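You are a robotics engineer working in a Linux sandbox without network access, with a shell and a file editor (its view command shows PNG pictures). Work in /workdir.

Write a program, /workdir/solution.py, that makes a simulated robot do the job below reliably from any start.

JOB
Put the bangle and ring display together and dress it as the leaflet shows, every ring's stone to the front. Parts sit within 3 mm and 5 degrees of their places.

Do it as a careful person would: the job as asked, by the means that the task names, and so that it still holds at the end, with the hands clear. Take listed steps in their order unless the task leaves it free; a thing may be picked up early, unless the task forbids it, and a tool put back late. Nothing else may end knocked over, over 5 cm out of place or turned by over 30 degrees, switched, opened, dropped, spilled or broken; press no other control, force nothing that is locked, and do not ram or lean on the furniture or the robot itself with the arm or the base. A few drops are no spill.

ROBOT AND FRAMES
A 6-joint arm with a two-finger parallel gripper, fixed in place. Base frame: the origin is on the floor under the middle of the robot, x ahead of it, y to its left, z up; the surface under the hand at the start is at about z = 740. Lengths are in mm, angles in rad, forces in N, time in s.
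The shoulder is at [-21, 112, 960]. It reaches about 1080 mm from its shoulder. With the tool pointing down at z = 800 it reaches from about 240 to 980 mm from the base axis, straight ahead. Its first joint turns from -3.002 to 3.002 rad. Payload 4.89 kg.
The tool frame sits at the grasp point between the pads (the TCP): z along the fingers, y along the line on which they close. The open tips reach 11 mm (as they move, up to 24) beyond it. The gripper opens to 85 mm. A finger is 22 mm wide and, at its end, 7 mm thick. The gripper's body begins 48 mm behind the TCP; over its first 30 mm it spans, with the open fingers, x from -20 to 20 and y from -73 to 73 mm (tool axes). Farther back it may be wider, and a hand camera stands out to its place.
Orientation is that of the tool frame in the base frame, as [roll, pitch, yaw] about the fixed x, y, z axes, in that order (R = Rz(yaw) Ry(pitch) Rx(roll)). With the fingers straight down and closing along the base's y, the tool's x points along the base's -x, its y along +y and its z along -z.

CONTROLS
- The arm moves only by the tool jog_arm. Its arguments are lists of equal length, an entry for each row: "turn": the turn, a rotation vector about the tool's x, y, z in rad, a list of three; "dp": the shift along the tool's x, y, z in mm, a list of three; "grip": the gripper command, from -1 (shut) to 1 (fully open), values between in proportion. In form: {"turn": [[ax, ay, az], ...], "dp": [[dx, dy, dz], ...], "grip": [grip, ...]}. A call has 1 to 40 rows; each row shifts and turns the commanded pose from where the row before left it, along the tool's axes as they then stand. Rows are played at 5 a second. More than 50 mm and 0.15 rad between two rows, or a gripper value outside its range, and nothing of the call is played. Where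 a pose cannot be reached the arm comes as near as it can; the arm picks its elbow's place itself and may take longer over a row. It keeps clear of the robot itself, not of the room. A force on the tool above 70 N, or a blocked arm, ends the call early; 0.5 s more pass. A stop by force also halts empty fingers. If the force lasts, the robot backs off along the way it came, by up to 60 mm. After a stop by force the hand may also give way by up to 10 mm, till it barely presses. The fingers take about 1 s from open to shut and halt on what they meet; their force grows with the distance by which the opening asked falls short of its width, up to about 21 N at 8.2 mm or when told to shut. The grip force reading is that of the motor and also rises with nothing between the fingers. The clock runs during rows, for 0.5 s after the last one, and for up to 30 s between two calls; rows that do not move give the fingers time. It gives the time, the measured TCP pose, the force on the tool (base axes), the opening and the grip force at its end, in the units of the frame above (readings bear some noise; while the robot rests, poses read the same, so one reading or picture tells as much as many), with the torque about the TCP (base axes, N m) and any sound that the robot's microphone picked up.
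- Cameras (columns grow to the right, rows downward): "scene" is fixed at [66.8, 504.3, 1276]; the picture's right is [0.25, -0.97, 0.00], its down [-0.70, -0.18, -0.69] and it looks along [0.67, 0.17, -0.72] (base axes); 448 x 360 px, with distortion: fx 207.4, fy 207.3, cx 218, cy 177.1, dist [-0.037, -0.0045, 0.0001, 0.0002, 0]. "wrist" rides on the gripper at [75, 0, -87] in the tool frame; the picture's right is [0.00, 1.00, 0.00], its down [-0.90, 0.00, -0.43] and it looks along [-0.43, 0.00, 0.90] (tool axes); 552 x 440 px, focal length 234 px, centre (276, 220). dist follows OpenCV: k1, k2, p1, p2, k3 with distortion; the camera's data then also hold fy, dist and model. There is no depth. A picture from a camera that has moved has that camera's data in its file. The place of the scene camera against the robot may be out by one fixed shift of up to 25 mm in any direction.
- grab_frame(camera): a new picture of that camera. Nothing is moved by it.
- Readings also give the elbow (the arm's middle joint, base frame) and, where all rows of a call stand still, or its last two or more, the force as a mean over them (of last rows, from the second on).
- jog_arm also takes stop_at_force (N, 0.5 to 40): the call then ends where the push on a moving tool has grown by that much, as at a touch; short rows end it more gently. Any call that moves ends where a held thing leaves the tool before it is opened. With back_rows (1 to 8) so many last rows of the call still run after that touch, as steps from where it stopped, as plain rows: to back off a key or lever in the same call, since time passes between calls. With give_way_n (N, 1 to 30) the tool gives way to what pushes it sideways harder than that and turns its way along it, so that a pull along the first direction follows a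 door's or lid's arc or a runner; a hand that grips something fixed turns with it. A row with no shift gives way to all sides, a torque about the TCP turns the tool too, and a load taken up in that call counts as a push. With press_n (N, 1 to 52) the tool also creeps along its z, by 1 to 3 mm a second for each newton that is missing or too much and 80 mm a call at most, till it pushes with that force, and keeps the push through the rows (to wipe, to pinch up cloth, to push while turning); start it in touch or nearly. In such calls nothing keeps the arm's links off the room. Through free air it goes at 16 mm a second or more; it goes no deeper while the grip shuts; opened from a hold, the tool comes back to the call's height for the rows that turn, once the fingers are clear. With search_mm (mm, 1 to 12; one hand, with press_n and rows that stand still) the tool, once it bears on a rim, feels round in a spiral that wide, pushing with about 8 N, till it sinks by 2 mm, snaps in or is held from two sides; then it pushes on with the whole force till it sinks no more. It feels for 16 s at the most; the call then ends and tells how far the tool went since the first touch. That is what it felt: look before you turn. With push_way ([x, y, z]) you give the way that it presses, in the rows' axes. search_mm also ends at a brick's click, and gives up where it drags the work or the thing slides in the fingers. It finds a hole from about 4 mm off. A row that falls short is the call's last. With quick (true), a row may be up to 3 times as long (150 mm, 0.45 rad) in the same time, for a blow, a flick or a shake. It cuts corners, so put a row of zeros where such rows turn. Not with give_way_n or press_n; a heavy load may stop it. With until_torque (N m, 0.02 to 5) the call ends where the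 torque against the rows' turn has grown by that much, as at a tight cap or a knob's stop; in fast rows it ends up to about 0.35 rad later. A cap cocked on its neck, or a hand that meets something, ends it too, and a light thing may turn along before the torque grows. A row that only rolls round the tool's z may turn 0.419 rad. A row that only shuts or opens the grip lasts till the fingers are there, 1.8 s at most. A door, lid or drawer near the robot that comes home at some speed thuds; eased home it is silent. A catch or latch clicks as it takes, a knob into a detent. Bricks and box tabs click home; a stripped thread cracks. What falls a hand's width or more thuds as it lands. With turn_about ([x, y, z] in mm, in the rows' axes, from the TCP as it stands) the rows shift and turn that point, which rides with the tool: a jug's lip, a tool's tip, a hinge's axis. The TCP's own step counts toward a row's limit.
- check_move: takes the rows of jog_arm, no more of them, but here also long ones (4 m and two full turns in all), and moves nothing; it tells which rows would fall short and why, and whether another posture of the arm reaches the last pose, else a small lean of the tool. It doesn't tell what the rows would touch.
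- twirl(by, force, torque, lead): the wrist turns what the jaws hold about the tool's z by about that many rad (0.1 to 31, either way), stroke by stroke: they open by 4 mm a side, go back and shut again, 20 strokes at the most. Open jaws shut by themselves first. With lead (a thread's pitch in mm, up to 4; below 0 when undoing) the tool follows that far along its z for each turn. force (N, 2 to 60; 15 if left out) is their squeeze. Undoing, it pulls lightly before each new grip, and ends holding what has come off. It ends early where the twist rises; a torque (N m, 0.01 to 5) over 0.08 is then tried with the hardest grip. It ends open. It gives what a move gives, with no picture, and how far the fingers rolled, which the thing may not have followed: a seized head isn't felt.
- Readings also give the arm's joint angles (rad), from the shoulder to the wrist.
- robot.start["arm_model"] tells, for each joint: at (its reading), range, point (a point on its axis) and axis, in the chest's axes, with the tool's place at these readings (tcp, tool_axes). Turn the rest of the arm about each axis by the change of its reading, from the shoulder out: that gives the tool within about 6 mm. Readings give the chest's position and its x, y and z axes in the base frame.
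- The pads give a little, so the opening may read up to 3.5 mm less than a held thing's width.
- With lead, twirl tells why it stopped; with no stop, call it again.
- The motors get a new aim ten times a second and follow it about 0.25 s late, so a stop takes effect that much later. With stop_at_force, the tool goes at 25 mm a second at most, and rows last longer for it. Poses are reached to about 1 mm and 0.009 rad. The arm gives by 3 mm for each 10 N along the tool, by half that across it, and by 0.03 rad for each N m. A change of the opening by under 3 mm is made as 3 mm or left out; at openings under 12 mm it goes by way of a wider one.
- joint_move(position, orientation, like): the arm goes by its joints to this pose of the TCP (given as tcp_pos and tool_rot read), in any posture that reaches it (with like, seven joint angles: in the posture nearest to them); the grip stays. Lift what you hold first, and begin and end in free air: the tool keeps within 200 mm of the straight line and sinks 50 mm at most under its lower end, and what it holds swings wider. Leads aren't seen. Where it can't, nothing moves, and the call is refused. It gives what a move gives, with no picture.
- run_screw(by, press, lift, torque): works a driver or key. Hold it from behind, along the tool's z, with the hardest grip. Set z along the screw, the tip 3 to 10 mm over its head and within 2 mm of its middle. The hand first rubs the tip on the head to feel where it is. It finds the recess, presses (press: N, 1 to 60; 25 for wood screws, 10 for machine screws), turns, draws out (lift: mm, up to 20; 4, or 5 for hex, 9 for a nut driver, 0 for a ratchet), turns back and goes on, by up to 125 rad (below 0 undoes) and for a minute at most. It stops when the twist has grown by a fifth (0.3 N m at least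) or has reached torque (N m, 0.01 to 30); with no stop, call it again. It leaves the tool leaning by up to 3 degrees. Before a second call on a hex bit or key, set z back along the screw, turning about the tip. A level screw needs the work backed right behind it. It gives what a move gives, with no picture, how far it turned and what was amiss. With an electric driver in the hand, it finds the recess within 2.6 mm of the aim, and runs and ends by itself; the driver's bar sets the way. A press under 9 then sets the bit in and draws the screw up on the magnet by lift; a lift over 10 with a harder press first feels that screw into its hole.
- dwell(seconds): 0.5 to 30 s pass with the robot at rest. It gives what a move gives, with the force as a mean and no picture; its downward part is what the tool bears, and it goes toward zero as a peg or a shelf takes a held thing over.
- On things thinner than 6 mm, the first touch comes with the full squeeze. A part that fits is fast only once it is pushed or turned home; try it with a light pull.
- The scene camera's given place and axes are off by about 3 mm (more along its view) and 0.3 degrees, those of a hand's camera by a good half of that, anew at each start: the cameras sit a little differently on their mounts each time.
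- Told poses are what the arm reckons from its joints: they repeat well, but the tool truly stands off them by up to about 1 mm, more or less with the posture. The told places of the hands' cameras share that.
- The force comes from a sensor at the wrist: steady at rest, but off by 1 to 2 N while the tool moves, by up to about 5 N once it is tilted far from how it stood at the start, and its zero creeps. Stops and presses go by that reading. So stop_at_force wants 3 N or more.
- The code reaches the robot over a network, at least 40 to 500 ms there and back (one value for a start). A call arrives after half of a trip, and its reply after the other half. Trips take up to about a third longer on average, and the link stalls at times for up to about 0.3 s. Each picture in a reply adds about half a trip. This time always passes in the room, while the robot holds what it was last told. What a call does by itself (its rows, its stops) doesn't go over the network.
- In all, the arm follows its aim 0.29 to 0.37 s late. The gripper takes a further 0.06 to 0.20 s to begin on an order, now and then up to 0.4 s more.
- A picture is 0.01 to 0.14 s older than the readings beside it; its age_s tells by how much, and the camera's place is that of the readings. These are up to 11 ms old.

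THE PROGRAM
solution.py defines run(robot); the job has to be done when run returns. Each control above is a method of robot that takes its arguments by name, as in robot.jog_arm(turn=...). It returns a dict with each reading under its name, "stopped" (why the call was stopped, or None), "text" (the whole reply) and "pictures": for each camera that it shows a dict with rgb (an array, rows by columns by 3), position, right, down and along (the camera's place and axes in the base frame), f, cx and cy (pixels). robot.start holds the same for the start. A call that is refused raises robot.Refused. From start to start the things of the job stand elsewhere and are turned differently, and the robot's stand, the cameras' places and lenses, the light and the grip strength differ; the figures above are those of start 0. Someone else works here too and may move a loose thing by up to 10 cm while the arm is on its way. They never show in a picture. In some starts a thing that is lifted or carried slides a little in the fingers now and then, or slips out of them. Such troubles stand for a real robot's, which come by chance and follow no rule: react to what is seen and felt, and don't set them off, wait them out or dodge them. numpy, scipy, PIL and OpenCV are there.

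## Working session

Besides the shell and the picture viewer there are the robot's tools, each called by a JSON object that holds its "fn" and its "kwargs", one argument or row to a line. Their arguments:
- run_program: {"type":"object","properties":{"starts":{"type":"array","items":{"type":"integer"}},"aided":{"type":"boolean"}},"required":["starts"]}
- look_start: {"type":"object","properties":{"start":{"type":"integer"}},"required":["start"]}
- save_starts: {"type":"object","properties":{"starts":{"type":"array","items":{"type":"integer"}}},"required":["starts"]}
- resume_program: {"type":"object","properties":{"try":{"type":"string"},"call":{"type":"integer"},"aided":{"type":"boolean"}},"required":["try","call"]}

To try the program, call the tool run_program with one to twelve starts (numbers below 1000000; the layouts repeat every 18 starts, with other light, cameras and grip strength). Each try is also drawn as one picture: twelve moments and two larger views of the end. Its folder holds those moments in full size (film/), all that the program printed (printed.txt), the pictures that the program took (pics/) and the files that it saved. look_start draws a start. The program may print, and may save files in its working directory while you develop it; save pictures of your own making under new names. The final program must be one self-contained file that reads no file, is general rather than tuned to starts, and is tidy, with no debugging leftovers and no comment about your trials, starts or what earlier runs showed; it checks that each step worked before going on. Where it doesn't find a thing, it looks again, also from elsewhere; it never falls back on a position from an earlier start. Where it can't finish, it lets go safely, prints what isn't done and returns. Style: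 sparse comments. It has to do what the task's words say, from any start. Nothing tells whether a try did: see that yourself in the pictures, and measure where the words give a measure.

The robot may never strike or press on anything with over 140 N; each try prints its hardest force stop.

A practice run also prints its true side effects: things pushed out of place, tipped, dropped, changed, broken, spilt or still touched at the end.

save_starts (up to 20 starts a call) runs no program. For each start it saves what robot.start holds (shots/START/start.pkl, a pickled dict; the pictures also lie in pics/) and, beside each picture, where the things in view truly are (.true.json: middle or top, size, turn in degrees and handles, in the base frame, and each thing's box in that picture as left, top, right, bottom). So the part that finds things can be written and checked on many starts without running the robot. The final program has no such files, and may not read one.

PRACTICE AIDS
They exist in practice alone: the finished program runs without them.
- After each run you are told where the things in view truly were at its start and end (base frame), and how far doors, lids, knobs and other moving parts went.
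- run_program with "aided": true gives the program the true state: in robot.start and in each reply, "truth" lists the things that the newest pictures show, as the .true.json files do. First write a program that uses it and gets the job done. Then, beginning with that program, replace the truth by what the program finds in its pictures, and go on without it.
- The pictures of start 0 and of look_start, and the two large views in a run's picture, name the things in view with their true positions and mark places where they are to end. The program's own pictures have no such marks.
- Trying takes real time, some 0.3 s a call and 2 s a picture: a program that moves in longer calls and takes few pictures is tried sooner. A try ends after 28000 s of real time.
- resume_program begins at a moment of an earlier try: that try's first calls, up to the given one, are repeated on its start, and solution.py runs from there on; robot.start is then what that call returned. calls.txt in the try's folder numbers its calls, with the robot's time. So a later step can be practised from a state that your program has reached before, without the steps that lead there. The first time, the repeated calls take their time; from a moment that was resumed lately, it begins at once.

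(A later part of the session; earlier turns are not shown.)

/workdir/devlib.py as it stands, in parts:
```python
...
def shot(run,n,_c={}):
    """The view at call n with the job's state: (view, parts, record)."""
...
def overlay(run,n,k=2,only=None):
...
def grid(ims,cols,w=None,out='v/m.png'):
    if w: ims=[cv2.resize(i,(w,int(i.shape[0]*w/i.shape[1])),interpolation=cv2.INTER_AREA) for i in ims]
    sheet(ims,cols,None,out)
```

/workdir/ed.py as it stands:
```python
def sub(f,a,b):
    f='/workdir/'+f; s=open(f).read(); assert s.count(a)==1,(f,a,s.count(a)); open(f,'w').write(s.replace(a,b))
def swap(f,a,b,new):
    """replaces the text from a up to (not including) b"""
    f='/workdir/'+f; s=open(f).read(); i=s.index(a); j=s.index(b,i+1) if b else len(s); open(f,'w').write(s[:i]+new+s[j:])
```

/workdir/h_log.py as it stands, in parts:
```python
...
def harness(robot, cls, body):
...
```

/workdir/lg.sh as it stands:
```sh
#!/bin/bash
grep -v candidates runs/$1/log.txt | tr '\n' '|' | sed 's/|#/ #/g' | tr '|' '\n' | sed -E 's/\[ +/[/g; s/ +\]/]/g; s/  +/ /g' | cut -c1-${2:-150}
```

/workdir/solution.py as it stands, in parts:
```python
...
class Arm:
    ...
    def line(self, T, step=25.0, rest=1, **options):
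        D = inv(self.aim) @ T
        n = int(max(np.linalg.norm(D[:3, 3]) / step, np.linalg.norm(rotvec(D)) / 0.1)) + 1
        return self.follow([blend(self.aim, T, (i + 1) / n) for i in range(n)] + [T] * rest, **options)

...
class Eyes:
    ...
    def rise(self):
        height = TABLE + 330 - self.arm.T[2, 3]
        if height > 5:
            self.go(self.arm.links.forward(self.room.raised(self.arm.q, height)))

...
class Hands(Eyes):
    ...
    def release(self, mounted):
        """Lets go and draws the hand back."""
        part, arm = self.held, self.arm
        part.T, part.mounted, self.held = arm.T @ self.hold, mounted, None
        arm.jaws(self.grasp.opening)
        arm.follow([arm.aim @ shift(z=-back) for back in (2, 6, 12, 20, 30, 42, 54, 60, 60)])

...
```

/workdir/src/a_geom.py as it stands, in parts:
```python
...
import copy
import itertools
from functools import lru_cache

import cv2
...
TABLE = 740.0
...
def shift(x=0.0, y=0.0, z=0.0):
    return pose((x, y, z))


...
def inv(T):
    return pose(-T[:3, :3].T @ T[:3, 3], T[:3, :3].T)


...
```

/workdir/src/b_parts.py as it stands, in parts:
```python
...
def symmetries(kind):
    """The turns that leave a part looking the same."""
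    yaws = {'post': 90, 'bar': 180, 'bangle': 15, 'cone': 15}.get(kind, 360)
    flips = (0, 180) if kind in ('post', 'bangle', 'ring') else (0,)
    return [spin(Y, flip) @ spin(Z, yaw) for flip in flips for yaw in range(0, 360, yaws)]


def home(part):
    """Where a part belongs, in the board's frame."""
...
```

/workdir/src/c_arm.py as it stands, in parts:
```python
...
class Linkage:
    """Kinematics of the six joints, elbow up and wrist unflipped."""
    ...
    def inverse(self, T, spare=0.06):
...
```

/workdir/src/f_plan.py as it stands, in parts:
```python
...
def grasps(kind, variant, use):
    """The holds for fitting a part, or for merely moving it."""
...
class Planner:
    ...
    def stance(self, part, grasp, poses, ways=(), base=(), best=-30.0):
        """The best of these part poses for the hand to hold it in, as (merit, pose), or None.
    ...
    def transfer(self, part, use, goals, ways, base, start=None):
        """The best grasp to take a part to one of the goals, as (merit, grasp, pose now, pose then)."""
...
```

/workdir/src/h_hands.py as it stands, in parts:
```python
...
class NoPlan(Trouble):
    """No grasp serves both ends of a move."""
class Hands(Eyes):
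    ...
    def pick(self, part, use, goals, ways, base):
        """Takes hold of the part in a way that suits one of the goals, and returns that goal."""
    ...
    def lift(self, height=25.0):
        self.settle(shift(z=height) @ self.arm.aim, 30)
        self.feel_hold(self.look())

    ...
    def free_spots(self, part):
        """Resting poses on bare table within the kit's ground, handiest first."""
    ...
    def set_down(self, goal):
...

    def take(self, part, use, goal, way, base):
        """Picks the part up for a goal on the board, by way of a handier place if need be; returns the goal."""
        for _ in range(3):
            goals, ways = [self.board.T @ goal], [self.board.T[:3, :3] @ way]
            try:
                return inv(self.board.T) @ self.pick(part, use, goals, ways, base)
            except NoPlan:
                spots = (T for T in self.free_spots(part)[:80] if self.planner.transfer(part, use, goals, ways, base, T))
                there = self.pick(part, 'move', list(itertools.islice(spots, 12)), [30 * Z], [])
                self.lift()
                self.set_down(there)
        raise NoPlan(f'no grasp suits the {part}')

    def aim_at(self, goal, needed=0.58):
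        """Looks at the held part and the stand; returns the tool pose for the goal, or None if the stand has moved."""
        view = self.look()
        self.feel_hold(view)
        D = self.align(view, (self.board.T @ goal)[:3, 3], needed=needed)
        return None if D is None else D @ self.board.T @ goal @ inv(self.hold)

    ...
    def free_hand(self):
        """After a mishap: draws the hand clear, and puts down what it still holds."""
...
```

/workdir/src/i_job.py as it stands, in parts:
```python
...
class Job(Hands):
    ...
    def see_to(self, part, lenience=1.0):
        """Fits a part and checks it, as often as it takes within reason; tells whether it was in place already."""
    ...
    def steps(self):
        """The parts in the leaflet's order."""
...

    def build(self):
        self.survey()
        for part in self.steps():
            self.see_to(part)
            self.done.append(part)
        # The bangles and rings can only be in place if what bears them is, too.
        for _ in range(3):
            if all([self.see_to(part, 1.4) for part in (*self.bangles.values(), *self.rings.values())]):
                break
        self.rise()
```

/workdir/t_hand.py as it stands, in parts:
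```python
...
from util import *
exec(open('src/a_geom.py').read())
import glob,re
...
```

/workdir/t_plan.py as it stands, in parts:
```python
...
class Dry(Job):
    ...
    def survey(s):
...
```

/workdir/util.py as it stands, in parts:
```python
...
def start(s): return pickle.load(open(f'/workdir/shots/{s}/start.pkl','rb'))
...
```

```bash
cd /workdir && cat > /tmp/e5.py <<'EOF'
import sys; sys.path.insert(0,'/workdir')
from ed import *
sub('src/a_geom.py','import itertools\n','import itertools\nfrom contextlib import contextmanager\n')
f='src/h_hands.py'
swap(f,'    def take(','    def aim_at(','''    def relocate(self, part, spots):
        there = self.pick(part, 'move', spots, [30 * Z], [])
        self.lift()
        self.set_down(there)

    def take(self, part, use, goal, way, base):
        """Picks the part up for a goal on the board, by way of a handier place if need be; returns the goal."""
        for _ in range(3):
            goals, ways = [self.board.T @ goal], [self.board.T[:3, :3] @ way]
            try:
                return inv(self.board.T) @ self.pick(part, use, goals, ways, base)
            except NoPlan:
                spots = (T for T in self.free_spots(part)[:80] if self.planner.transfer(part, use, goals, ways, base, T))
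                self.relocate(part, list(itertools.islice(spots, 12)))
        raise NoPlan(f'no grasp suits the {part}')

''')
f='src/i_job.py'
swap(f,'    def build(','        # The bangles and rings','''    @contextmanager
    def foreseeing(self, part):
        """Has the model show the stand as it will be when this part's turn comes."""
        earlier = {p: p.T for p in self.kit[:self.kit.index(part)]}
        for p in earlier:
            p.T = self.board.T @ home(p)
        yield
        for p, T in earlier.items():
            p.T = T

    def handy(self, part, T, merit):
        poses = [T @ S for S in symmetries(part.kind)]
        return any(self.planner.stance(part, grasp, poses, [25 * Z], best=merit - grasp.merit)
                   for grasp in grasps(part.kind, part.variant, 'fit'))

    def gather(self, part):
        """Moves a part to a handier place if the stand is going to be in the way of taking it."""
        with self.foreseeing(part):
            if part.T is None or self.handy(part, part.T, -2):
                return
        spots = self.free_spots(part)[:150]
        with self.foreseeing(part):
            spots = list(itertools.islice((T for T in spots if self.handy(part, T, 8)), 12))
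        self.relocate(part, spots)

    def build(self):
        self.survey()
        for part in (*self.cones, *self.rings.values()):
            try:
                self.free_hand()
                self.gather(part)
            except (Trouble, self.robot.Refused) as why:
                print(f'{part}: {why}')
        for part in self.steps():
            self.see_to(part)
            self.done.append(part)
''')
EOF
python /tmp/e5.py
export OMP_NUM_THREADS=1; (timeout 550 python t_plan.py 0 1 2 3 4 5 6 7 8 > /tmp/p1.txt 2>&1 &  timeout 550 python t_plan.py 9 10 11 12 13 14 15 16 17 > /tmp/p2.txt 2>&1; wait); cat /tmp/p1.txt /tmp/p2.txt | uniq -c | sed -E 's/ [0-9]+\/-?[0-9]+//g' | cut -c1-220
```

```text
      1 0 ok robot 820 cpu 22
      1 1 ok robot 800 cpu 21
      1 2 ok robot 804 cpu 24
      1 3 ok robot 814 cpu 18
      1 4 ok robot 881 cpu 19 RELOC purple ring RELOC bar
      1 5 ok robot 827 cpu 20
      1 6 ok robot 867 cpu 32 RELOC green ring RELOC blue ring
      1 7 ok robot 813 cpu 27
      1 8 ok robot 837 cpu 21 RELOC bar
      1 9 ok robot 796 cpu 27
      1 10 ok robot 790 cpu 20
      1 11 ok robot 869 cpu 23 RELOC bar
      1 12 ok robot 929 cpu 32 RELOC bar RELOC pink ring
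      1 13 ok robot 880 cpu 23 RELOC post RELOC bar
      1 14 ok robot 855 cpu 24 RELOC bar
      1 15 ok robot 824 cpu 16
      1 16 ok robot 799 cpu 17
      1 17 ok robot 835 cpu 21 RELOC medium cone
```

```bash
cd /workdir && cat >> src/i_job.py <<'EOF'

    def give_up(self):
        """Lets go of what the hand holds, low over whatever is beneath if it cannot be put down, and draws clear."""
        with suppress(Trouble, self.robot.Refused):
            self.free_hand()
        with suppress(Trouble, self.robot.Refused):
            if self.held is not None:
                self.arm.line(shift(z=TABLE - self.arm.T[2, 3]) @ self.arm.aim, step=5, stop_at_force=4)
                self.release(False)
            self.rise()
        print('Not done:', ', '.join(str(part) for part in self.kit if part not in self.done))
EOF
cat > src/j_run.py <<'EOF'


def run(robot):
    job = Job(robot)
    try:
        job.build()
        print('The display is built and dressed.')
    except (Trouble, robot.Refused) as why:
        print(f'Stopping: {why}.')
        job.give_up()
EOF
sed -i 's/from contextlib import contextmanager/from contextlib import contextmanager, suppress/' src/a_geom.py
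cat > h_full.py <<'EOF'

def _body(J):
    try:
        J.build()
        print('done', J.arm.reply['time_s'])
    except (Trouble, J.robot.Refused) as why:
        print(f'Stopping: {why}.')
        J.give_up()

def run(robot):
    harness(robot, Logged, _body)
EOF
cat src/*.py h_log.py h_full.py > solution.py; python -c "import solution"
```

```text
(no output)
```

{"fn": "run_program", "kwargs": {
  "starts": [0,13],
  "aided": true
}}

```text
start 0: the program ran to its end; ended at 1129 s after 530 calls; force stops 0; side effects: none; picture: runs/013_start0/film.png
truly, at the start (base frame, mm): display board middle [330.0, 456.0, 761.0], turned -138.0 degrees; square post middle [317.0, 760.0, 754.0], turned 48.0 degrees; bangle bar middle [393.0, 778.0, 763.0], turned -46.0 degrees; jade bangle middle [552.0, 451.0, 747.0], turned -50.0 degrees; gilt bangle middle [711.0, 245.0, 747.0], turned -64.0 degrees; carnelian bangle middle [773.0, 343.0, 747.0], turned -38.0 degrees; lapis bangle middle [677.0, 413.0, 747.0], turned -65.0 degrees; short ring cone middle [227.0, 537.0, 766.0], turned -99.0 degrees; orange enamel ring middle [535.0, 131.0, 744.0], turned -37.0 degrees; medium ring cone middle [258.0, 602.0, 774.0], turned -91.0 degrees; blue enamel ring middle [520.0, 317.0, 744.0], turned -106.0 degrees; tall ring cone middle [234.0, 752.0, 782.0], turned -119.0 degrees; purple enamel ring middle [623.0, 526.0, 744.0], turned 27.0 degrees; medium ring cone middle [520.0, 773.0, 774.0], turned 103.0 degrees; green enamel ring middle [586.0, 356.0, 744.0], turned -25.0 degrees; short ring cone middle [565.0, 613.0, 766.0], turned -18.0 degrees
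truly, at the end (base frame, mm): display board middle [330.0, 456.0, 761.0], turned -138.0 degrees; square post middle [364.0, 418.0, 830.0], turned 131.0 degrees; bangle bar middle [364.0, 418.0, 913.0], turned 40.0 degrees; jade bangle middle [552.0, 451.0, 747.0], turned -50.0 degrees; gilt bangle middle [406.0, 454.0, 902.0], turned -50.0 degrees; carnelian bangle middle [322.0, 383.0, 902.0], turned -50.0 degrees; lapis bangle middle [677.0, 413.0, 747.0], turned -65.0 degrees; short ring cone middle [227.0, 537.0, 766.0], turned -99.0 degrees; orange enamel ring middle [535.0, 131.0, 744.0], turned -37.0 degrees; medium ring cone middle [258.0, 602.0, 774.0], turned -91.0 degrees; blue enamel ring middle [520.0, 317.0, 744.0], turned -106.0 degrees; tall ring cone middle [234.0, 752.0, 782.0], turned -119.0 degrees; purple enamel ring middle [623.0, 526.0, 744.0], turned 27.0 degrees; medium ring cone middle [520.0, 773.0, 774.0], turned 103.0 degrees; green enamel ring middle [586.0, 356.0, 744.0], turned -25.0 degrees; short ring cone middle [565.0, 613.0, 766.0], turned -18.0 degrees
gilt bangle: the gilt bangle is not where it was
red bangle: row 1 steps farther than a row can; nothing moved
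red bangle: the hand was stopped: stopped in row 13: the force on the tool changed by as much as was asked; the commanded pose now lies on the row's line, as far along as the tool got
red bangle: row 1 steps farther than a row can; nothing moved
red bangle: the hand was stopped: stopped in row 13: the force on the tool changed by as much as was asked; the commanded pose now lies on the row's line, as far along as the tool got
red bangle: row 1 steps farther than a row can; nothing moved
red bangle: the red bangle is not seen on the stand
red bangle: the red bangle is not where it was
Stopping: the red bangle could not be put in its place.
Not done: red bangle, green bangle, blue bangle, short cone, medium cone, tall cone, medium cone, short cone, orange ring, blue ring, purple ring, green ring, pink ring

start 13: the program ran to its end; ended at 1638 s after 708 calls; force stops 0; side effects: none; picture: runs/013_start13/film.png
truly, at the start (base frame, mm): display board middle [446.0, 470.0, 761.0], turned -133.0 degrees; square post middle [437.0, 849.0, 754.0], turned 64.0 degrees; bangle bar middle [602.0, 892.0, 763.0], turned -78.0 degrees; jade bangle middle [799.0, 492.0, 747.0], turned -38.0 degrees; gilt bangle middle [811.0, 292.0, 747.0], turned -50.0 degrees; carnelian bangle middle [905.0, 358.0, 747.0], turned -54.0 degrees; lapis bangle middle [686.0, 418.0, 747.0], turned -28.0 degrees; short ring cone middle [316.0, 707.0, 766.0], turned 30.0 degrees; orange enamel ring middle [715.0, 171.0, 744.0], turned -24.0 degrees; medium ring cone middle [392.0, 766.0, 774.0], turned 129.0 degrees; blue enamel ring middle [587.0, 361.0, 744.0], turned -50.0 degrees; tall ring cone middle [505.0, 678.0, 782.0], turned -153.0 degrees; purple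 enamel ring middle [635.0, 613.0, 744.0], turned 46.0 degrees; medium ring cone middle [241.0, 716.0, 774.0], turned 19.0 degrees; green enamel ring middle [636.0, 285.0, 744.0], turned -66.0 degrees; short ring cone middle [278.0, 610.0, 766.0], turned -84.0 degrees
truly, at the end (base frame, mm): display board middle [446.0, 470.0, 761.0], turned -133.0 degrees; square post middle [483.0, 436.0, 830.0], turned 47.0 degrees; bangle bar middle [483.0, 436.0, 913.0], turned 48.0 degrees; jade bangle middle [550.0, 510.0, 903.0], turned 138.0 degrees; gilt bangle middle [520.0, 477.0, 903.0], turned 138.0 degrees; carnelian bangle middle [447.0, 397.0, 902.0], turned 138.0 degrees; lapis bangle middle [418.0, 365.0, 902.0], turned 138.0 degrees; short ring cone middle [336.0, 420.0, 796.0], turned -161.0 degrees; orange enamel ring middle [484.0, 587.0, 804.0], turned -132.0 degrees; medium ring cone middle [449.0, 544.0, 804.0], turned -63.0 degrees; blue enamel ring middle [446.0, 546.0, 810.0], turned -132.0 degrees; tall ring cone middle [411.0, 502.0, 812.0], turned 16.0 degrees; purple enamel ring middle [408.0, 505.0, 817.0], turned -133.0 degrees; medium ring cone middle [373.0, 461.0, 804.0], turned -158.0 degrees; green enamel ring middle [371.0, 464.0, 810.0], turned -134.0 degrees; short ring cone middle [487.0, 585.0, 796.0], turned 9.0 degrees
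done 1638.1
```

```bash
cd /workdir; ./lg.sh 013_start0 | sed -n '/pick post/,$p' | head -120
```

```text
pick post fit 8.9 tilt 25 65 #49
 sight post 0.8 [-0.14 0.82 0.] [-0. 0. 0.24] #51
 sight post 0.89 [0.06 0.01 0.] [-0. -0. -0.04]
 at [0.33 -0.19 -0.53] [0. -0.1 0.1] #56
 hold post w 28.1 [0.86 0.87] [0.58 0.77 0.57] [0. -1.21 -0.] #58
 hold post w 28.1 [0.17 0.17 0.2] [0.47 -0.58 0.45] [-0. -1.72 -0.]
 align 0.43 [0.37 2.92 0.] [0.03] #61 #63
 stand [0.97 0.97 0.03] [(([-0.89, -0.37]), ([0.05])), (([-0.9 , -0.37]), ([0.05])), (([-27.7 , -24.36]), ([0.07]))] #65
 hold post w 28.1 [0.16 0.17 0.25] [0.31 -0.69 0.3] [0. -1.84 0.]
 align 0.39 [1.1 3.39 0.] [0.06] #68 #70
 stand [0.96 0.96 0.01] [(([0.11, 0.06]), ([-0.])), (([0.11, 0.06]), ([0.])), (([23.09, 20.64]), ([-0.03]))] #72
 hold post w 28.1 [0.17 0.17 0.24] [0.28 -0.62 0.27] [-0. -2. 0.]
 align 0.41 [0.41 2.97 0.] [0.]
 push 6 [-0.69 -0.28 21.4] [-0.7 -1.7 -0.3]
 search stopped in row 2: it sank and bears again, or is held from two sides; the commanded pose is now the measured one [-0.79 -2.78 -0.6] [0.4 -1.2 
 push 25 [0.2 -0.4 -6.4] [-2.4 -2.1 19.2] #81
 align 0.86 [0.66 0.23 0.] [0.03]
 sight post 0.74 [1.9 -0.44 -3.24] [0.24 0.43 0.31]
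 MISS post [-1.12 1.6 -3.24] 0.6
 TRUE post [-0.94 -0.47 0.] -89.9 0
pick post fit 23.6 tilt 45 45 #84
 sight post 0.61 [0.67 -0.73 2.57] [-0.36 -0.57 0.05] #86
 sight post 0.66 [0.12 -0.22 0.27] [0.05 0.03 0.04]
 at [-0.27 0.31 -0.39] [-0.6 1.1 -0.8] #91
 hold post w 28.1 [0.67 0.66] [0.46 0.18 0.34] [0. 0.25 0.] #93
 hold post w 28.1 [0.72 0.73] [-0.06 0.06 -0.04] [0. 0.27 -0.]
 align 0.46 [1.19 2.35 0.] [-0.06] #96 #98
 stand [0.96 0.96 0.01] [(([0.23, -0.09]), ([-0.01])), (([0.23, -0.08]), ([-0.01])), (([20.36, 17.95]), ([-0.01]))] #100
 hold post w 28.1 [0.8 0.8] [-0.23 0.24 -0.17] [-0. -0.06 -0.]
 align 0.48 [1.43 2.03 0.] [-0.04]
 push 6 [0.57 -1.61 19.14] [0. 0.6 -0.7]
 search stopped in row 2: it sank and bears again, or is held from two sides; the commanded pose is now the measured one [0.37 -2.71 -0.86] [0.4 0.2 -
 push 25 [0.3 0.1 -5.46] [-1.9 -5.3 18.] #108
 align 0.93 [0.63 0.76 0.] [0.04]
 sight post 0.79 [0.79 -1.29 -3.13] [0.58 0.48 -0.59]
 MISS post [0.27 1.49 -3.13] 1.0
 TRUE post [-0.84 -0.68 0.] -89.9 0
pick bar fit 23.4 tilt 0 0 #111
 sight bar 0.8 [-0.29 0.87 0.] [0. 0. -0.02] #113
 sight bar 0.7 [0. 0.14 0.] [0. 0. -0.03]
 at [-0.18 0.57 -1.08] [-0.2 0.4 0.5] #118
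 hold bar w 45.9 [0.61 0.85] [0.04 0.54 1.8] [0. 0.64 0.] #120
 hold bar w 45.9 [0.87 0.86] [0.02 -0.72 0.02] [0. 0.08 -0.]
 align 0.86 [0.33 -0.19 0.] [-0.06]
 push 6 [0.12 0.29 -1.72] [-1.2 0.2 4.2]
 push 25 [0.9 0.8 -2.22] [-2.7 -1.2 20.6] #127
 align 0.92 [-0.17 -0.29 0.] [0.06]
 sight bar 0.88 [2.04 -0.29 -2.3] [-1.88 -0.68 -0.81]
 MISS bar [-1.33 1.58 -2.3] 2.2
 TRUE bar [-0.17 0.06 0.] -179.9 0
pick bar fit 21.8 tilt 2 0 #130
 sight bar 0.84 [-1.29 0.28 1.53] [1.17 0.13 0.52] #132
 sight bar 0.87 [-0.13 0.2 -1.15] [0.18 1.23 0.03]
 at [-0.58 -0.36 -0.51] [0. 0.4 0.2] #137
 hold bar w 45.9 [0.8 0.67] [-0.42 -0.41 -0.33] [0. -0.09 -0.] #139
 hold bar w 45.9 [0.85 0.63] [-0.23 0.03 -0.19] [0. -0.06 0.]
 align 0.88 [0.48 -0.13 0.] [-0.02]
 push 6 [0.47 0.45 -1.52] [-0.8 0.5 0.5]
 push 25 [0.4 0.8 -2.02] [-2.7 -0.6 20.7] #146
 align 0.9 [0.12 -0.21 0.] [0.05]
 sight bar 0.88 [1.98 -0.03 -2.48] [-1.89 -0.68 -0.52]
 MISS bar [-1.45 1.34 -2.48] 2.1
 TRUE bar [-0.84 -0.68 0.] -179.9 0
pick gilt bangle hang 22.5 tilt 50 48 #149
 sight gilt bangle 0.86 [0.35 0.31 0.] [0. 0. 0.] #151
 sight gilt bangle 0.73 [-0.03 0.04 0.] [0. 0. -0.]
 at [-0.24 -0.33 -0.02] [0.4 -0.9 1.] #156
 hold gilt bangle w 75.2 [0.68 0.7] [1.02 0.62 0.83] [-0.23 -2.22 -0.26] #158
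 hold gilt bangle w 75.2 [0.66 0.65] [0.22 0.12 0.18] [0.45 0.08 0.58]
 align 0.76 [0.35 -0.65 0.] [-0.02] #160
 hold gilt bangle w 75.2 [0.59 0.64] [-0.14 0.2 -0.12] [-0.18 0.19 -0.23]
 align 0.71 [0.97 -0.79 0.] [-0.12]
 hung None [-0.56 -0.6 -0.72] [0.2 -0.1 -1.2]
pick gilt bangle fit 23.3 tilt 45 15 #167
 sight gilt bangle 0.8 [2.98 2.4 -0.21] [-1.04 1.16 -1.21] #169
 sight gilt bangle 0.76 [-0.04 -0.02 -0.04] [-0.06 0.08 0.47]
 at [-0.38 -0.13 0.07] [0.2 -0.3 0.1] #174
 hold gilt bangle w 76.6 [0.76 0.73] [0.07 0.64 0.06] [-0. -0.62 -0.38] #176
 hold gilt bangle w 76.6 [0.77 0.76] [0.22 -0.42 0.18] [-0. 0.34 0.39]
 align 0.55 [-0.08 -0.33 0.] [-0.23]
 hung None [43.47 28.47 6.73] [-0.5 -0.5 -0.3] #182
 align 0.62 [0.49 1.3 0.] [0.2]
 sight gilt bangle 0.56 [0.54 0.45 -0.04] [1.9 -2.5 6.84]
 MISS gilt bangle [-53.64 5.52 7.33] 10.1
 TRUE gilt bangle [-55.21 -0.24 -3.5] 80.1 91
pick gilt bangle fit 23.1 tilt 15 15 #185
 sight gilt bangle 0.32 [-5.58 -4.7 -0.08] [-0.61 0.39 -7.62]
TROUBLE gilt bangle the gilt bangle is not where it was
FIND gilt bangle [447.67 485.67 909.83] #188 #190 #192
 sight gilt bangle 0.82 [-0.57 -0.26 -0.1] [-0.13 0.19 -0.37] #194
 align 0.51 [1.04 1.54 0.] [0.17]
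 sight gilt bangle 0.75 [-0.61 -0.51 -0.01] [0.37 -0.58 0.04]
 MISS gilt bangle [-53.82 0.39 -2.21] 9.6
 TRUE gilt bangle [-55.21 -0.24 -3.5] 80.1 91
pick gilt bangle fit 23.7 tilt 45 15 #197
 sight gilt bangle 0.8 [-0.51 0.31 -0.39] [-0.43 0.68 -1.33] #199
 sight gilt bangle 0.87 [0.06 0.36 -0.06] [0.13 -0.19 0.76]
 at [-0.18 -0.37 0.46] [-0.4 1.2 -1.6] #204
 hold gilt bangle w 75.2 [0.84 0.82] [0.38 -0.09 0.31] [-0. -0.89 -0.08] #206
 hold gilt bangle w 75.2 [0.78 0.8] [-0.07 -0.18 -0.06] [0. -0.01 -0.2]
 align 0.63 [0.44 0.01 0.] [-0.14]
 hung stopped in row 6: the force on the tool changed by as much as was asked; the commanded pose now lies on the row's line, as far along as the tool
 align 0.61 [0.73 0.46 0.] [-0.05]
 sight gilt bangle 0.81 [0.13 0.72 0.02] [0.22 -0.24 0.13]
 MISS gilt bangle [-1.24 -0.16 0.2] 0.4
 TRUE gilt bangle [-1.39 -0.13 -0.5] 90.1 90
pick red bangle hang 22.5 tilt 50 48 #215
 sight red bangle 0.82 [-0.7 1.04 0.] [0. 0. 0.] #217
 sight red bangle 0.63 [0.52 -0.66 0.] [0. 0. -0.]
 at [0.43 0.15 -0.16] [0.3 -0.3 1.] #222
 hold red bangle w 75.6 [0.59 0.64] [1.41 0.55 1.16] [-0.36 -3.07 -0.4]
TROUBLE red bangle row 1 steps farther than a row can; nothing moved #226
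 hold red bangle w 75.6 [0.57 0.72] [0.31 -1.06 -2.76] [0.52 1.25 0.69] #228
 hold red bangle w 75.6 [0.73 0.71] [-0.27 0.53 -0.22] [-1.07 0.33 -1.37]
FIND red bangle [612.11 226.6 753.5] #233 #235 #237
 sight red bangle 0.75 [-0. 0.03 0.] [0. 0. 0.]
pick red bangle hang 22.2 tilt 50 48 #240
 sight red bangle 0.85 [0.76 0.3 0.] [0. 0. 0.] #242
 sight red bangle 0.67 [-0.01 -0.01 0.] [0. 0. -0.]
 at [-0.03 -0.33 0.08] [-0.1 0.6 -0.3] #247
```

```bash
cd /workdir && sed -n '172,183p;220,226p' runs/013_start0/calls.txt | cut -c1-260; python - <<'EOF'
from devlib import *
r='013_start0'
grid([overlay(r,n) for n in (58,93,81,174,176,182)],3,600)
for n in (174,176,182,222):
    v,ps,rec=shot(r,n); L=Linkage(start(0)); print(n,rec['tool'][:3,3],L.inverse(rec['tool'],-1).round(2))
EOF
```

```text
172 408.4 s jog_arm
173 409.9 s jog_arm
174 410.1 s grab_frame
175 411.8 s jog_arm
176 411.9 s grab_frame
177 413.1 s jog_arm
178 414.0 s jog_arm
179 415.4 s jog_arm
180 418.1 s jog_arm
181 422.2 s jog_arm
182 422.3 s grab_frame
183 427.2 s jog_arm
220 494.0 s jog_arm
221 496.4 s jog_arm
222 496.5 s grab_frame
223 505.4 s jog_arm
224 506.6 s jog_arm
225 508.0 s jog_arm
226 508.0 s grab_frame
174 [450.3 490.7 913. ] [0.41 0.47 1.71 1.86 0.84 2.72]
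176 [446.9 484.9 912.5] [0.39 0.41 1.85 2.11 0.8  3.06]
182 [ 451.   466.9 1007.6] [0.65 0.28 1.59 1.88 1.56 2.01]
222 [772.7 339.  784.9] [0.04 0.92 1.57 2.82 0.75 2.02]
```

View /workdir/v/m.png

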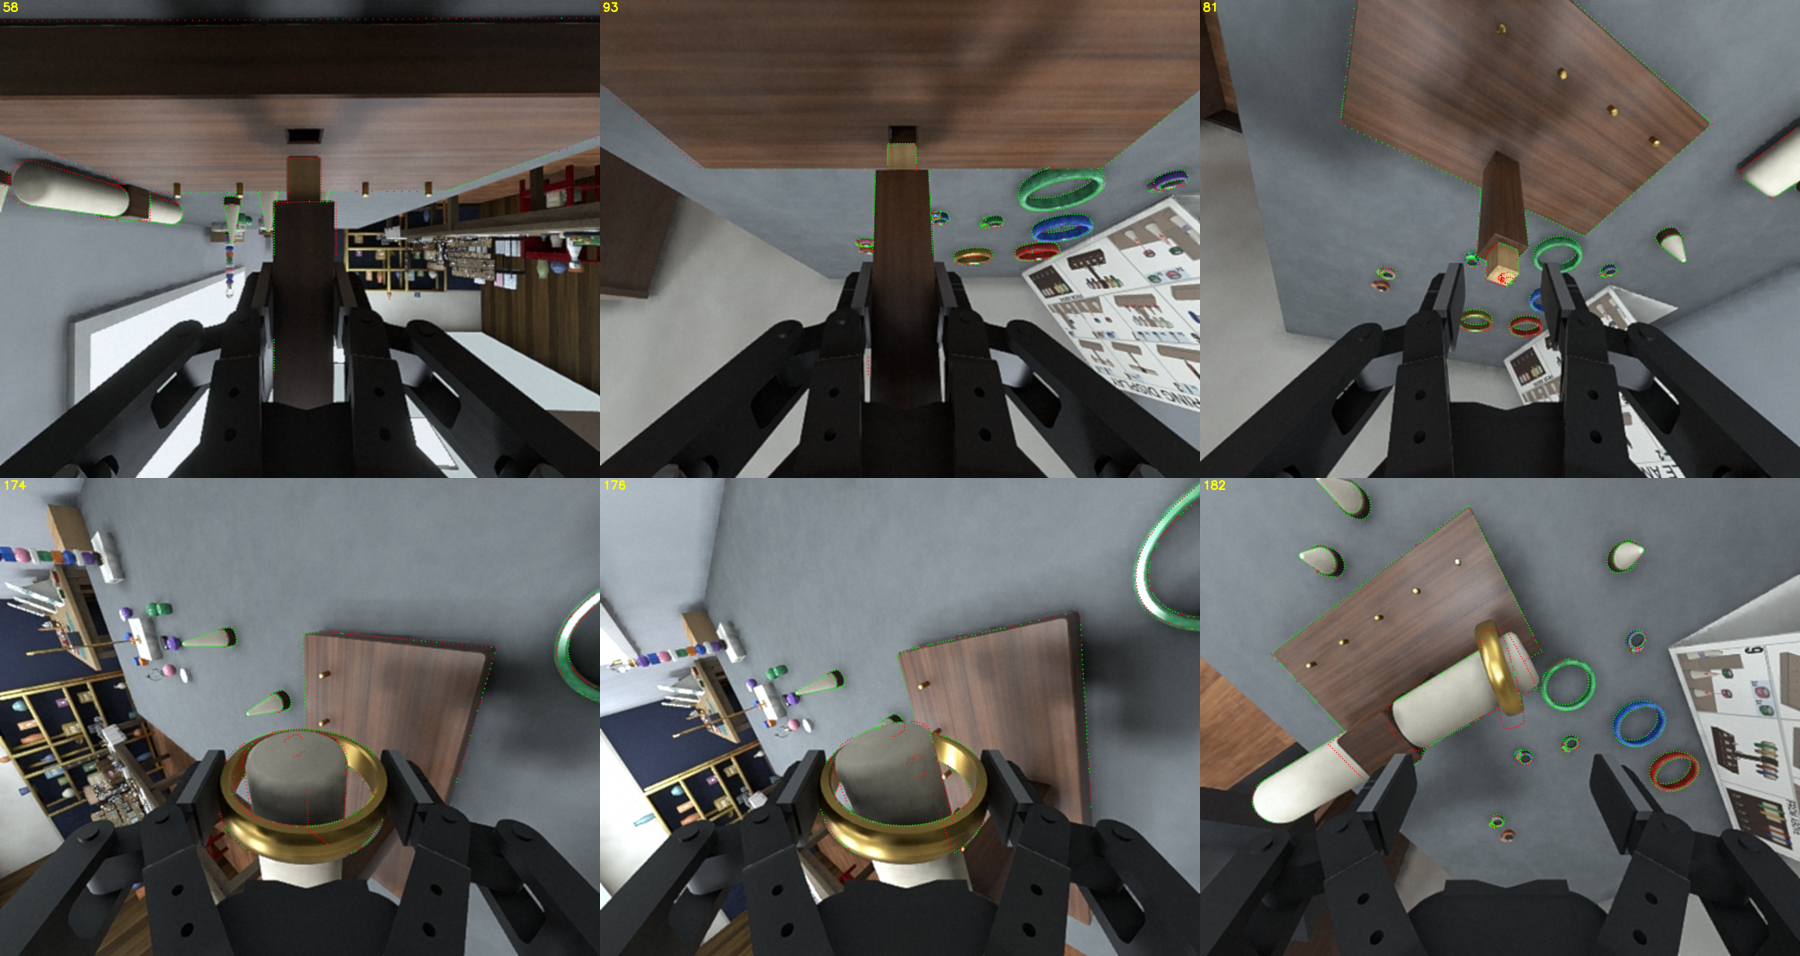

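```bash
cd /workdir && ./lg.sh 013_start13 110 | sed -n '/pick post/,$p' | grep -v -E '^ (at|sight)' | head -230 | cut -c1-110
```

```text
pick post move 20.9 tilt 9 9 #55
 hold post w 28.0 [0.87 0.88] [0.41 0.24 0.3] [0. 1.22 -0.] #64
 hold post w 28.0 [0.86 0.87] [0.54 0.08 0.39] [0. 0.4 -0.]
pick post fit 21.9 tilt 25 65 #70
 hold post w 28.0 [0.32 0.34 0.24] [0.21 0.03 0.16] [-0. -1.32 0.] #79
 hold post w 28.0 [0.18 0.17 0.26] [0.45 0.15 0.33] [0. -1.21 -0.]
 align 0.0 [0. 0. 0.] [0.] #82 #84
 stand [0.91 0.91 0.06] [(([0.24, 0.15]), ([-0.27])), (([0.27, 0.16]), ([-0.26])), (([-138.1 , -324.13]), ([-3
 hold post w 28.0 [0.2 0.2 0.25] [-0.12 0.29 -0.08] [0. -1.36 -0.]
 align 0.0 [0. 0. 0.] [0.] #89 #91
 stand [0.88 0.89 0.05] [(([0.16, -0.16]), ([0.01])), (([0.19, -0.16]), ([0.01])), (([-135.32, -323.46]), ([-3
 hold post w 28.0 [0.18 0.18 0.26] [0.41 0.28 0.3] [-0. -0.92 0.]
 align 0.0 [0. -0. 0.] [0.]
 push 6 [-0.13 0.51 0.47] [1. 3.3 0.3]
 push 25 [0. 0. -0.33] [1. 3.4 0.2] #100
 align 0.93 [-0.12 1.62 0.] [0.38]
 MISS post [-0.64 2.05 -2.95] 0.9
 TRUE post [-0.48 0.17 0.] 179.8 0
pick post fit 23.6 tilt 44 45 #103
 hold post w 28.0 [0.48 0.48 0.88] [15.35 0.16 14.6] [0. 0.21 -0.] #112
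 hold post w 28.0 [0.22 0.22 0.9] [-13.3 -0.17 -15.6] [-0. -2.02 -0.]
 align 0.59 [-0.59 0.56 0.] [0.17] #114
 hold post w 28.0 [0.77 0.77] [-0.57 -0.02 -0.42] [0. 0.92 0.]
 align 0.47 [-1.09 0.46 0.] [0.17] #117 #119
 stand [0.93 0.93 0.04] [(([-0.1 , -0.05]), ([-0.23])), (([-0.1 , -0.09]), ([-0.22])), (([-26.48, -28.02]), ([
 hold post w 28.0 [0.64 0.62] [0.14 0.21 0.11] [-0. 0.1 0.]
 align 0.45 [-0.9 0.76 0.] [0.22]
 push 6 [-0.31 0.07 20.86] [-1.6 0.2 -1.8]
 search stopped in row 2: it sank and bears again, or is held from two sides; the commanded pose is now the me
 push 25 [0.2 0. -1.44] [-2.3 -0.1 -2.2] #129
 align 0.92 [0.91 1.51 0.] [0.5]
 MISS post [0.84 1.49 -2.86] 1.0
 TRUE post [-0.81 0.19 0.] -180.0 0
pick bar move 20.6 tilt 33 33 #132
 hold bar w 44.0 [0.64 0.64] [0.6 0.11 0.18] [0. -3.09 0.] #141
 hold bar w 44.0 [0.72 0.72] [-0.01 -0.6 -0.] [-0. 0.53 -0.]
pick bar fit 20.2 tilt 28 28 #147
 hold bar w 46.1 [0.59 0.7] [-0.35 0.03 1.65] [-0. 0.71 -0.] #156
 hold bar w 46.1 [0.73 0.7] [1. 0.16 0.77] [0. 0.8 -0.]
 align 0.83 [-1.02 -0.02 0.] [0.18]
 push 6 [0.22 0.75 -1.83] [-0.5 -1.1 -0.3]
 push 25 [0.3 0.1 -2.13] [-2.3 -3.4 22.3] #163
 align 0.94 [-0.97 1.52 0.] [0.52]
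 MISS bar [-1.35 2.39 -3.09] 1.5
 TRUE bar [-1.54 -0.49 0.] -179.0 0
pick bar fit 21.3 tilt 2 0 #166
pick bar fit 23.4 tilt 1 0 #170
 hold bar w 46.1 [0.51 0.51 0.51] [-0.34 0.7 -0.27] [0. -0.19 0.] #179
 hold bar w 46.1 [0.53 0.52 0.64] [-0.13 -0.06 -0.1] [0. -0.11 0.]
 align 0.86 [-1.37 0.53 0.] [0.3]
 push 6 [-0.14 0.73 -1.65] [-0.4 1.1 0.7]
 push 25 [1.1 0.5 -1.75] [-1.4 -0.6 20.5] #186
 align 0.94 [-0.94 1.71 0.] [0.58]
 MISS bar [-0.92 2.33 -3.24] 1.7
 TRUE bar [-0.81 0.19 0.] -180.0 0
pick bar fit 21.2 tilt 1 0 #189
pick bar fit 23.6 tilt 1 0 #193
 hold bar w 46.1 [0.8 0.7] [-0.07 0.17 -0.05] [0. -0.12 -0.] #202
 hold bar w 46.1 [0.74 0.71] [0.23 0.1 0.19] [-0. 0.84 0.]
 align 0.9 [-1.16 0.31 0.] [0.3]
 push 6 [0.15 0.24 -0.58] [-0.6 0.4 -1.3]
 push 25 [0.5 0.7 -0.88] [-1.5 -1. 20.7] #209
 align 0.95 [-0.61 1.33 0.] [0.55]
 MISS bar [-1.23 2.11 -2.89] 1.1
 TRUE bar [-1.54 -0.49 0.] -180.0 0
pick gilt bangle hang 23.3 tilt 45 45 #212
 hold gilt bangle w 75.5 [0.64 0.64] [1.14 0.66 0.95] [-0.88 -2.1 -0.85] #221
 hold gilt bangle w 75.5 [0.91 0.87] [0.8 -0.42 0.65] [1.16 -0.34 1.26]
 align 0.77 [1.16 0.99 0.] [0.52] #223
 hold gilt bangle w 75.5 [0.89 0.86] [0.12 0.22 0.1] [-0.34 -1.27 -0.38]
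 align 0.57 [0.62 0.57 0.] [0.54]
 hung None [-0.14 0.24 -1.] [-0.4 2.8 0.2]
pick gilt bangle fit 24.0 tilt 15 15 #230
 hold gilt bangle w 76.5 [0.81 0.81] [0.44 0.56 0.36] [0. -0.46 0.46] #240
 hold gilt bangle w 76.5 [0.82 0.83] [-0.1 -0.29 -0.08] [0. 0.21 -0.42]
 align 0.44 [-2.5 -0.29 0.] [0.41] #243 #245
 stand [0.68 0.68 0.02] [(([0.18, -0.33]), ([0.29])), (([0.17, -0.29]), ([0.28])), (([-16.06, 14.71]), ([0.26]
 hold gilt bangle w 76.5 [0.79 0.8] [-0.17 -0.03 -0.14] [0. 0.17 -0.03]
 align 0.46 [-2.55 -0.5 0.] [0.17] #249
 hold gilt bangle w 76.5 [0.77 0.78] [0.3 0.24 0.25] [0. -0.4 0.44]
 align 0.25 [0.36 1.34 0.] [0.1]
 hung stopped in row 6: the force on the tool changed by as much as was asked; the commanded pose now lies on 
 align 0.64 [-0.36 1.98 0.] [0.2]
 MISS gilt bangle [0.96 -0.82 1.21] 0.5
 TRUE gilt bangle [-0.48 -0.86 0.5] -90.3 90
pick gilt bangle fit 23.6 tilt 45 15 #258
 hold gilt bangle w 76.0 [0.82 0.81] [0.1 0.33 0.08] [-0. -0.16 -0.14] #267
 hold gilt bangle w 76.0 [0.79 0.79] [-0.14 0.02 -0.12] [-0. -0.02 0.13]
 align 0.59 [-0.32 1.72 0.] [0.03]
 hung None [-0.41 -0.23 0.05] [-0.4 0.4 0.] #273
 align 0.68 [0.44 2.6 0.] [0.37]
 MISS gilt bangle [0.65 -1.38 0.13] 0.5
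 TRUE gilt bangle [-1.9 -0.8 0.5] -90.3 90
pick red bangle hang 23.2 tilt 45 45 #276
 hold red bangle w 76.5 [0.67 0.64] [1.64 0.32 1.36] [-0.97 -5.52 -0.88] #286
 hold red bangle w 76.5 [0.6 0.67] [0.58 0.38 0.46] [0.97 0.61 1.17]
 align 0.75 [-0.04 1.32 0.] [0.2] #288
 hold red bangle w 76.5 [0.47 0.62] [1.18 0.23 -4.4] [1.09 0.69 1.31]
 align 0.65 [-0.12 1.03 0.] [0.22]
 hung None [-0.14 -0.02 -0.61] [0.4 2.1 0.3]
pick red bangle fit 24.0 tilt 15 15 #295
pick red bangle fit 24.0 tilt 15 15 #299
 hold red bangle w 74.9 [0.59 0.62] [0.12 0.63 0.1] [0. -0.46 0.15] #308
 hold red bangle w 74.9 [0.56 0.54] [0.01 0.1 0.] [0. -0.02 -0.09]
 align 0.67 [-1.03 1.11 0.] [0.02]
 hung None [0.08 0.18 -0.19] [0.5 0.3 2.5] #314
 align 0.65 [-0.61 1.35 0.] [0.17]
 MISS red bangle [-1.34 -0.77 -0.15] 0.2
 TRUE red bangle [-2.33 -0.83 -0.5] -90.3 90
pick green bangle hang 23.5 tilt 45 45 #317
 hold green bangle w 76.0 [0.76 0.78] [2.33 0.41 1.95] [-0.76 -7.66 -0.67] #326
 hold green bangle w 76.0 [0.64 0.69] [-0.51 0.48 -0.41] [1.09 3.27 1.42]
 align 0.77 [-0.05 1.6 0.] [0.15] #328
 hold green bangle w 76.0 [0.46 0.59] [1.82 0.16 -4.07] [0.21 0.57 0.26]
 align 0.63 [0.02 1.28 0.] [0.29]
 hung None [-0.2 -0.52 -1.56] [-0.2 2.5 0.5]
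pick green bangle fit 24.0 tilt 15 15 #335
pick green bangle fit 23.9 tilt 15 15 #339
 hold green bangle w 76.0 [0.61 0.66] [-0.07 0.11 -0.06] [0. -0.77 0.43] #349
 hold green bangle w 76.0 [0.77 0.81] [0.17 0.28 0.15] [-0. 0.77 -0.15]
 align 0.47 [-2.85 -0.51 0.] [0.18] #352 #354
 stand [0.74 0.74 0.03] [(([-0.21, -0.12]), ([0.11])), (([-0.22, -0.12]), ([0.11])), (([-13.5 , 12.09]), ([-0.
 hold green bangle w 76.0 [0.77 0.81] [-0.36 0.24 -0.3] [-0. 0.01 -0.07]
 align 0.53 [-2.38 -0.14 0.] [0.08] #358
 hold green bangle w 76.0 [0.66 0.66] [0.22 -0.12 0.18] [0. -0.48 0.11]
 align 0.26 [-0.8 1.34 0.] [0.51]
 hung None [0.15 -0.04 -0.08] [0.4 1.9 2.2] #364
 align 0.6 [0.29 2.65 0.] [0.21]
 MISS green bangle [2.8 -0.77 -0.32] 1.0
 TRUE green bangle [1.35 -0.39 -1.5] -91.4 89
pick green bangle fit 23.6 tilt 45 15 #367
 hold green bangle w 76.0 [0.55 0.62] [0.57 0.69 0.48] [0. -0.22 0.28] #376
 hold green bangle w 76.0 [0.66 0.72] [0.28 0.51 0.23] [0.01 0.95 -1.61]
 align 0.64 [-0.36 1.42 0.] [-0.09]
 hung None [0.27 0.68 -0.22] [-1.4 0.1 -0.1] #382
 align 0.7 [0.89 2.95 0.] [0.28]
 MISS green bangle [-0.71 -0.94 -0.28] 2.1
 TRUE green bangle [-3.63 -0.9 -1.5] -106.4 89
pick blue bangle hang 23.5 tilt 45 45 #385
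 hold blue bangle w 76.8 [0.77 0.78] [2.61 0.18 2.17] [-0.31 -7.06 -0.27] #394
 hold blue bangle w 76.8 [0.62 0.69] [-0.18 0.42 -0.15] [0.46 2.16 0.58]
 align 0.72 [0.07 1.68 0.] [0.13] #396
 hold blue bangle w 76.8 [0.46 0.65] [0.94 0.05 -3.72] [0.46 0.68 0.56]
 align 0.6 [-0.1 1.54 0.] [0.14]
 hung None [-0.32 0.39 -0.63] [-0.8 1.9 1.2]
pick blue bangle fit 24.0 tilt 15 15 #403
pick blue bangle fit 24.0 tilt 15 15 #407
 hold blue bangle w 74.4 [0.62 0.64] [0.32 0.43 0.26] [0. -0.57 0.04] #416
 hold blue bangle w 74.4 [0.63 0.62] [-0.06 0.55 -0.04] [0. 0.61 -0.3]
 align 0.42 [-1.26 0.89 0.] [-0.09]
 hung None [-0.04 -0.17 -0.45] [-0.1 1.1 2.6] #422
 align 0.73 [0.03 1.02 0.] [0.33]
 MISS blue bangle [-0.45 -0.84 -0.45] 0.2
 TRUE blue bangle [-0.87 -0.58 -0.5] -90.4 90
pick short cone fit 23.6 tilt 28 28 #426
 hold short cone w 30.7 [0.68 0.7] [0.15 -0.03 0.11] [0. -0.74 0.] #435
 hold short cone w 30.7 [0.27 0.28 0.29] [0.25 0.41 0.18] [0. 1.52 0.]
 align 0.9 [-1.36 0.46 0.] [0.12]
 push 6 [0.72 0.4 -0.13] [-0.5 -0.4 -0.7]
 push 15 [0.1 0.1 -0.23] [-1.1 -0.5 -1.] #442
 align 0.79 [-0.18 1.23 0.] [0.19]
 MISS short cone [-0.45 0.32 -1.87] 0.0
 TRUE short cone [-0.48 -0.78 26.] 141.6 0
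pick medium cone fit 23.2 tilt 28 28 #445
 hold medium cone w 31.2 [0.74 0.75] [0.04 0.13 0.03] [0.03 0.15 0.01] #454
 hold medium cone w 31.2 [0.68 0.7] [-0.02 1.07 -0.02] [0.08 -0.89 0.04]
 align 0.88 [-1.56 -0.6 0.] [0.13]
 push 6 [0.28 0.68 -0.21] [-1.6 0.7 -1.3]
 push 15 [-0.1 0. -0.41] [-1.9 0.2 -0.1] #461
 align 0.86 [0.1 1.37 0.] [0.23]
 MISS medium cone [0. 0.55 -1.7] 0.1
 TRUE medium cone [-1.26 -0.24 34.] 69.6 0
pick tall cone fit 22.9 tilt 28 28 #464
 hold tall cone w 31.2 [0.79 0.78] [-0.22 -0.06 -0.17] [0.01 -0.09 0.01] #473
 hold tall cone w 31.2 [0.68 0.68] [0.16 0.94 0.12] [0.07 -0.16 0.04]
 align 0.56 [-0.92 -0.73 0.] [0.3] #476 #478
 stand [0.73 0.73 0.04] [(([-0.29, 0.17]), ([-0.26])), (([-0.24, 0.09]), ([-0.26])), (([-13.73, 12.59]), ([-0.
 hold tall cone w 31.2 [0.5 0.54 0.54] [-0.15 0.24 -0.12] [-0.02 -0.47 -0.01]
 align 0.64 [-0.98 -1.09 0.] [0.53]
 push 6 [0.83 0.35 11.03] [-1.9 0.9 -1.8]
 search stopped in row 2: it sank and bears again, or is held from two sides; the commanded pose is now the me
 push 15 [-0.2 0.1 -0.27] [-2.5 1.1 0.5] #488
 align 0.86 [0.16 1.16 0.] [0.44]
 MISS tall cone [0.25 0.75 -1.45] 0.0
 TRUE tall cone [-0.49 0.47 42.] 148.9 0
pick medium cone fit 23.1 tilt 28 28 #491
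 hold medium cone w 30.1 [0.74 0.74] [-0.29 -0.11 -0.22] [0.07 -0.12 0.04] #501
 hold medium cone w 30.1 [0.69 0.69] [-0.15 1.34 -0.11] [0.07 -0.64 0.04]
 align 0.8 [-0.11 -1.4 0.] [0.39]
 push 6 [0.01 0.17 0.48] [-1.5 1. 0.3]
 push 15 [0. 0. 0.48] [-1.6 0.8 1.3] #508
 align 0.85 [0.54 0.39 0.] [0.47]
 MISS medium cone [-0.45 0.81 -1.24] 0.1
 TRUE medium cone [-0.59 0.53 34.] -25.1 0
pick short cone fit 23.2 tilt 28 28 #511
 hold short cone w 30.7 [0.69 0.73] [-0.14 0.09 -0.11] [-0. -1.2 -0.] #520
 hold short cone w 30.7 [0.37 0.46 0.44] [0.38 0.79 0.28] [0. 4.2 0.]
 align 0.83 [-0.1 -1.72 0.] [0.49]
 push 6 [0.26 0.34 11.68] [-1.3 1.4 -0.6]
 search stopped in row 2: it sank and bears again, or is held from two sides; the commanded pose is now the me
 push 15 [-0.2 0.1 -0.22] [-1.7 0.6 -0.1] #528
 align 0.8 [0.27 -0.06 0.] [0.5]
 MISS short cone [-0.23 -0.78 0.73] 1.1
 TRUE short cone [-0.69 0.58 26.] -29.1 0
FIND orange ring None #530 #532 #534
pick orange ring fit 20.3 tilt 10 10 #548
 hold orange ring w 23.2 [0.65 0.65] [-0.1 0.48 -0.06] [-0.01 1.71 0.8] #557
 hold orange ring w 23.2 [0.6 0.6] [-0.46 0.09 -0.29] [0. 1.37 -0.85]
 align 0.77 [0.12 1.41 0.] [0.52]
 seated stopped in row 13: the force on the tool changed by as much as was asked; the commanded pose now lies 
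 align 0.81 [0.36 1.06 0.] [0.39]
 MISS orange ring [-0.18 -1.58 1.22] 2.3
 TRUE orange ring [-1.13 -3.15 0.16] 0.9 3
pick blue ring fit 18.2 tilt 10 10 #566
 hold blue ring w 23.2 [0.68 0.69] [-0.09 0.32 -0.06] [0.01 -0.09 -0.46] #575
 hold blue ring w 23.2 [0.7 0.71] [-0.66 -0.01 -0.41] [-0. 2.38 0.6]
 align 0.81 [0.47 0.8 0.] [0.41]
 seated stopped in row 16: the force on the tool changed by as much as was asked; the commanded pose now lies 
 align 0.78 [0.17 1.12 0.] [0.64]
 MISS blue ring [-0.7 0.18 -2.12] 3.1
 TRUE blue ring [-0.55 -3.83 -0.3] 0.9 5
pick blue ring fit 16.0 tilt 23 22 #584
 hold blue ring w 24.3 [0.75 0.72] [0.28 0.1 0.16] [0. 0.33 0.84] #593
 hold blue ring w 24.3 [0.71 0.72] [0.01 0.08 0.01] [-0.03 0.6 0.35]
 align 0.81 [0.73 0.41 0.] [0.29]
 seated stopped in row 16: the force on the tool changed by as much as was asked; the commanded pose now lies 
 align 0.72 [0.36 0.87 0.] [0.45]
 MISS blue ring [-0.1 0.18 -1.79] 1.8
 TRUE blue ring [-0.55 -3.83 -0.3] 0.9 2
pick purple ring fit 23.1 tilt 0 0 #602
```

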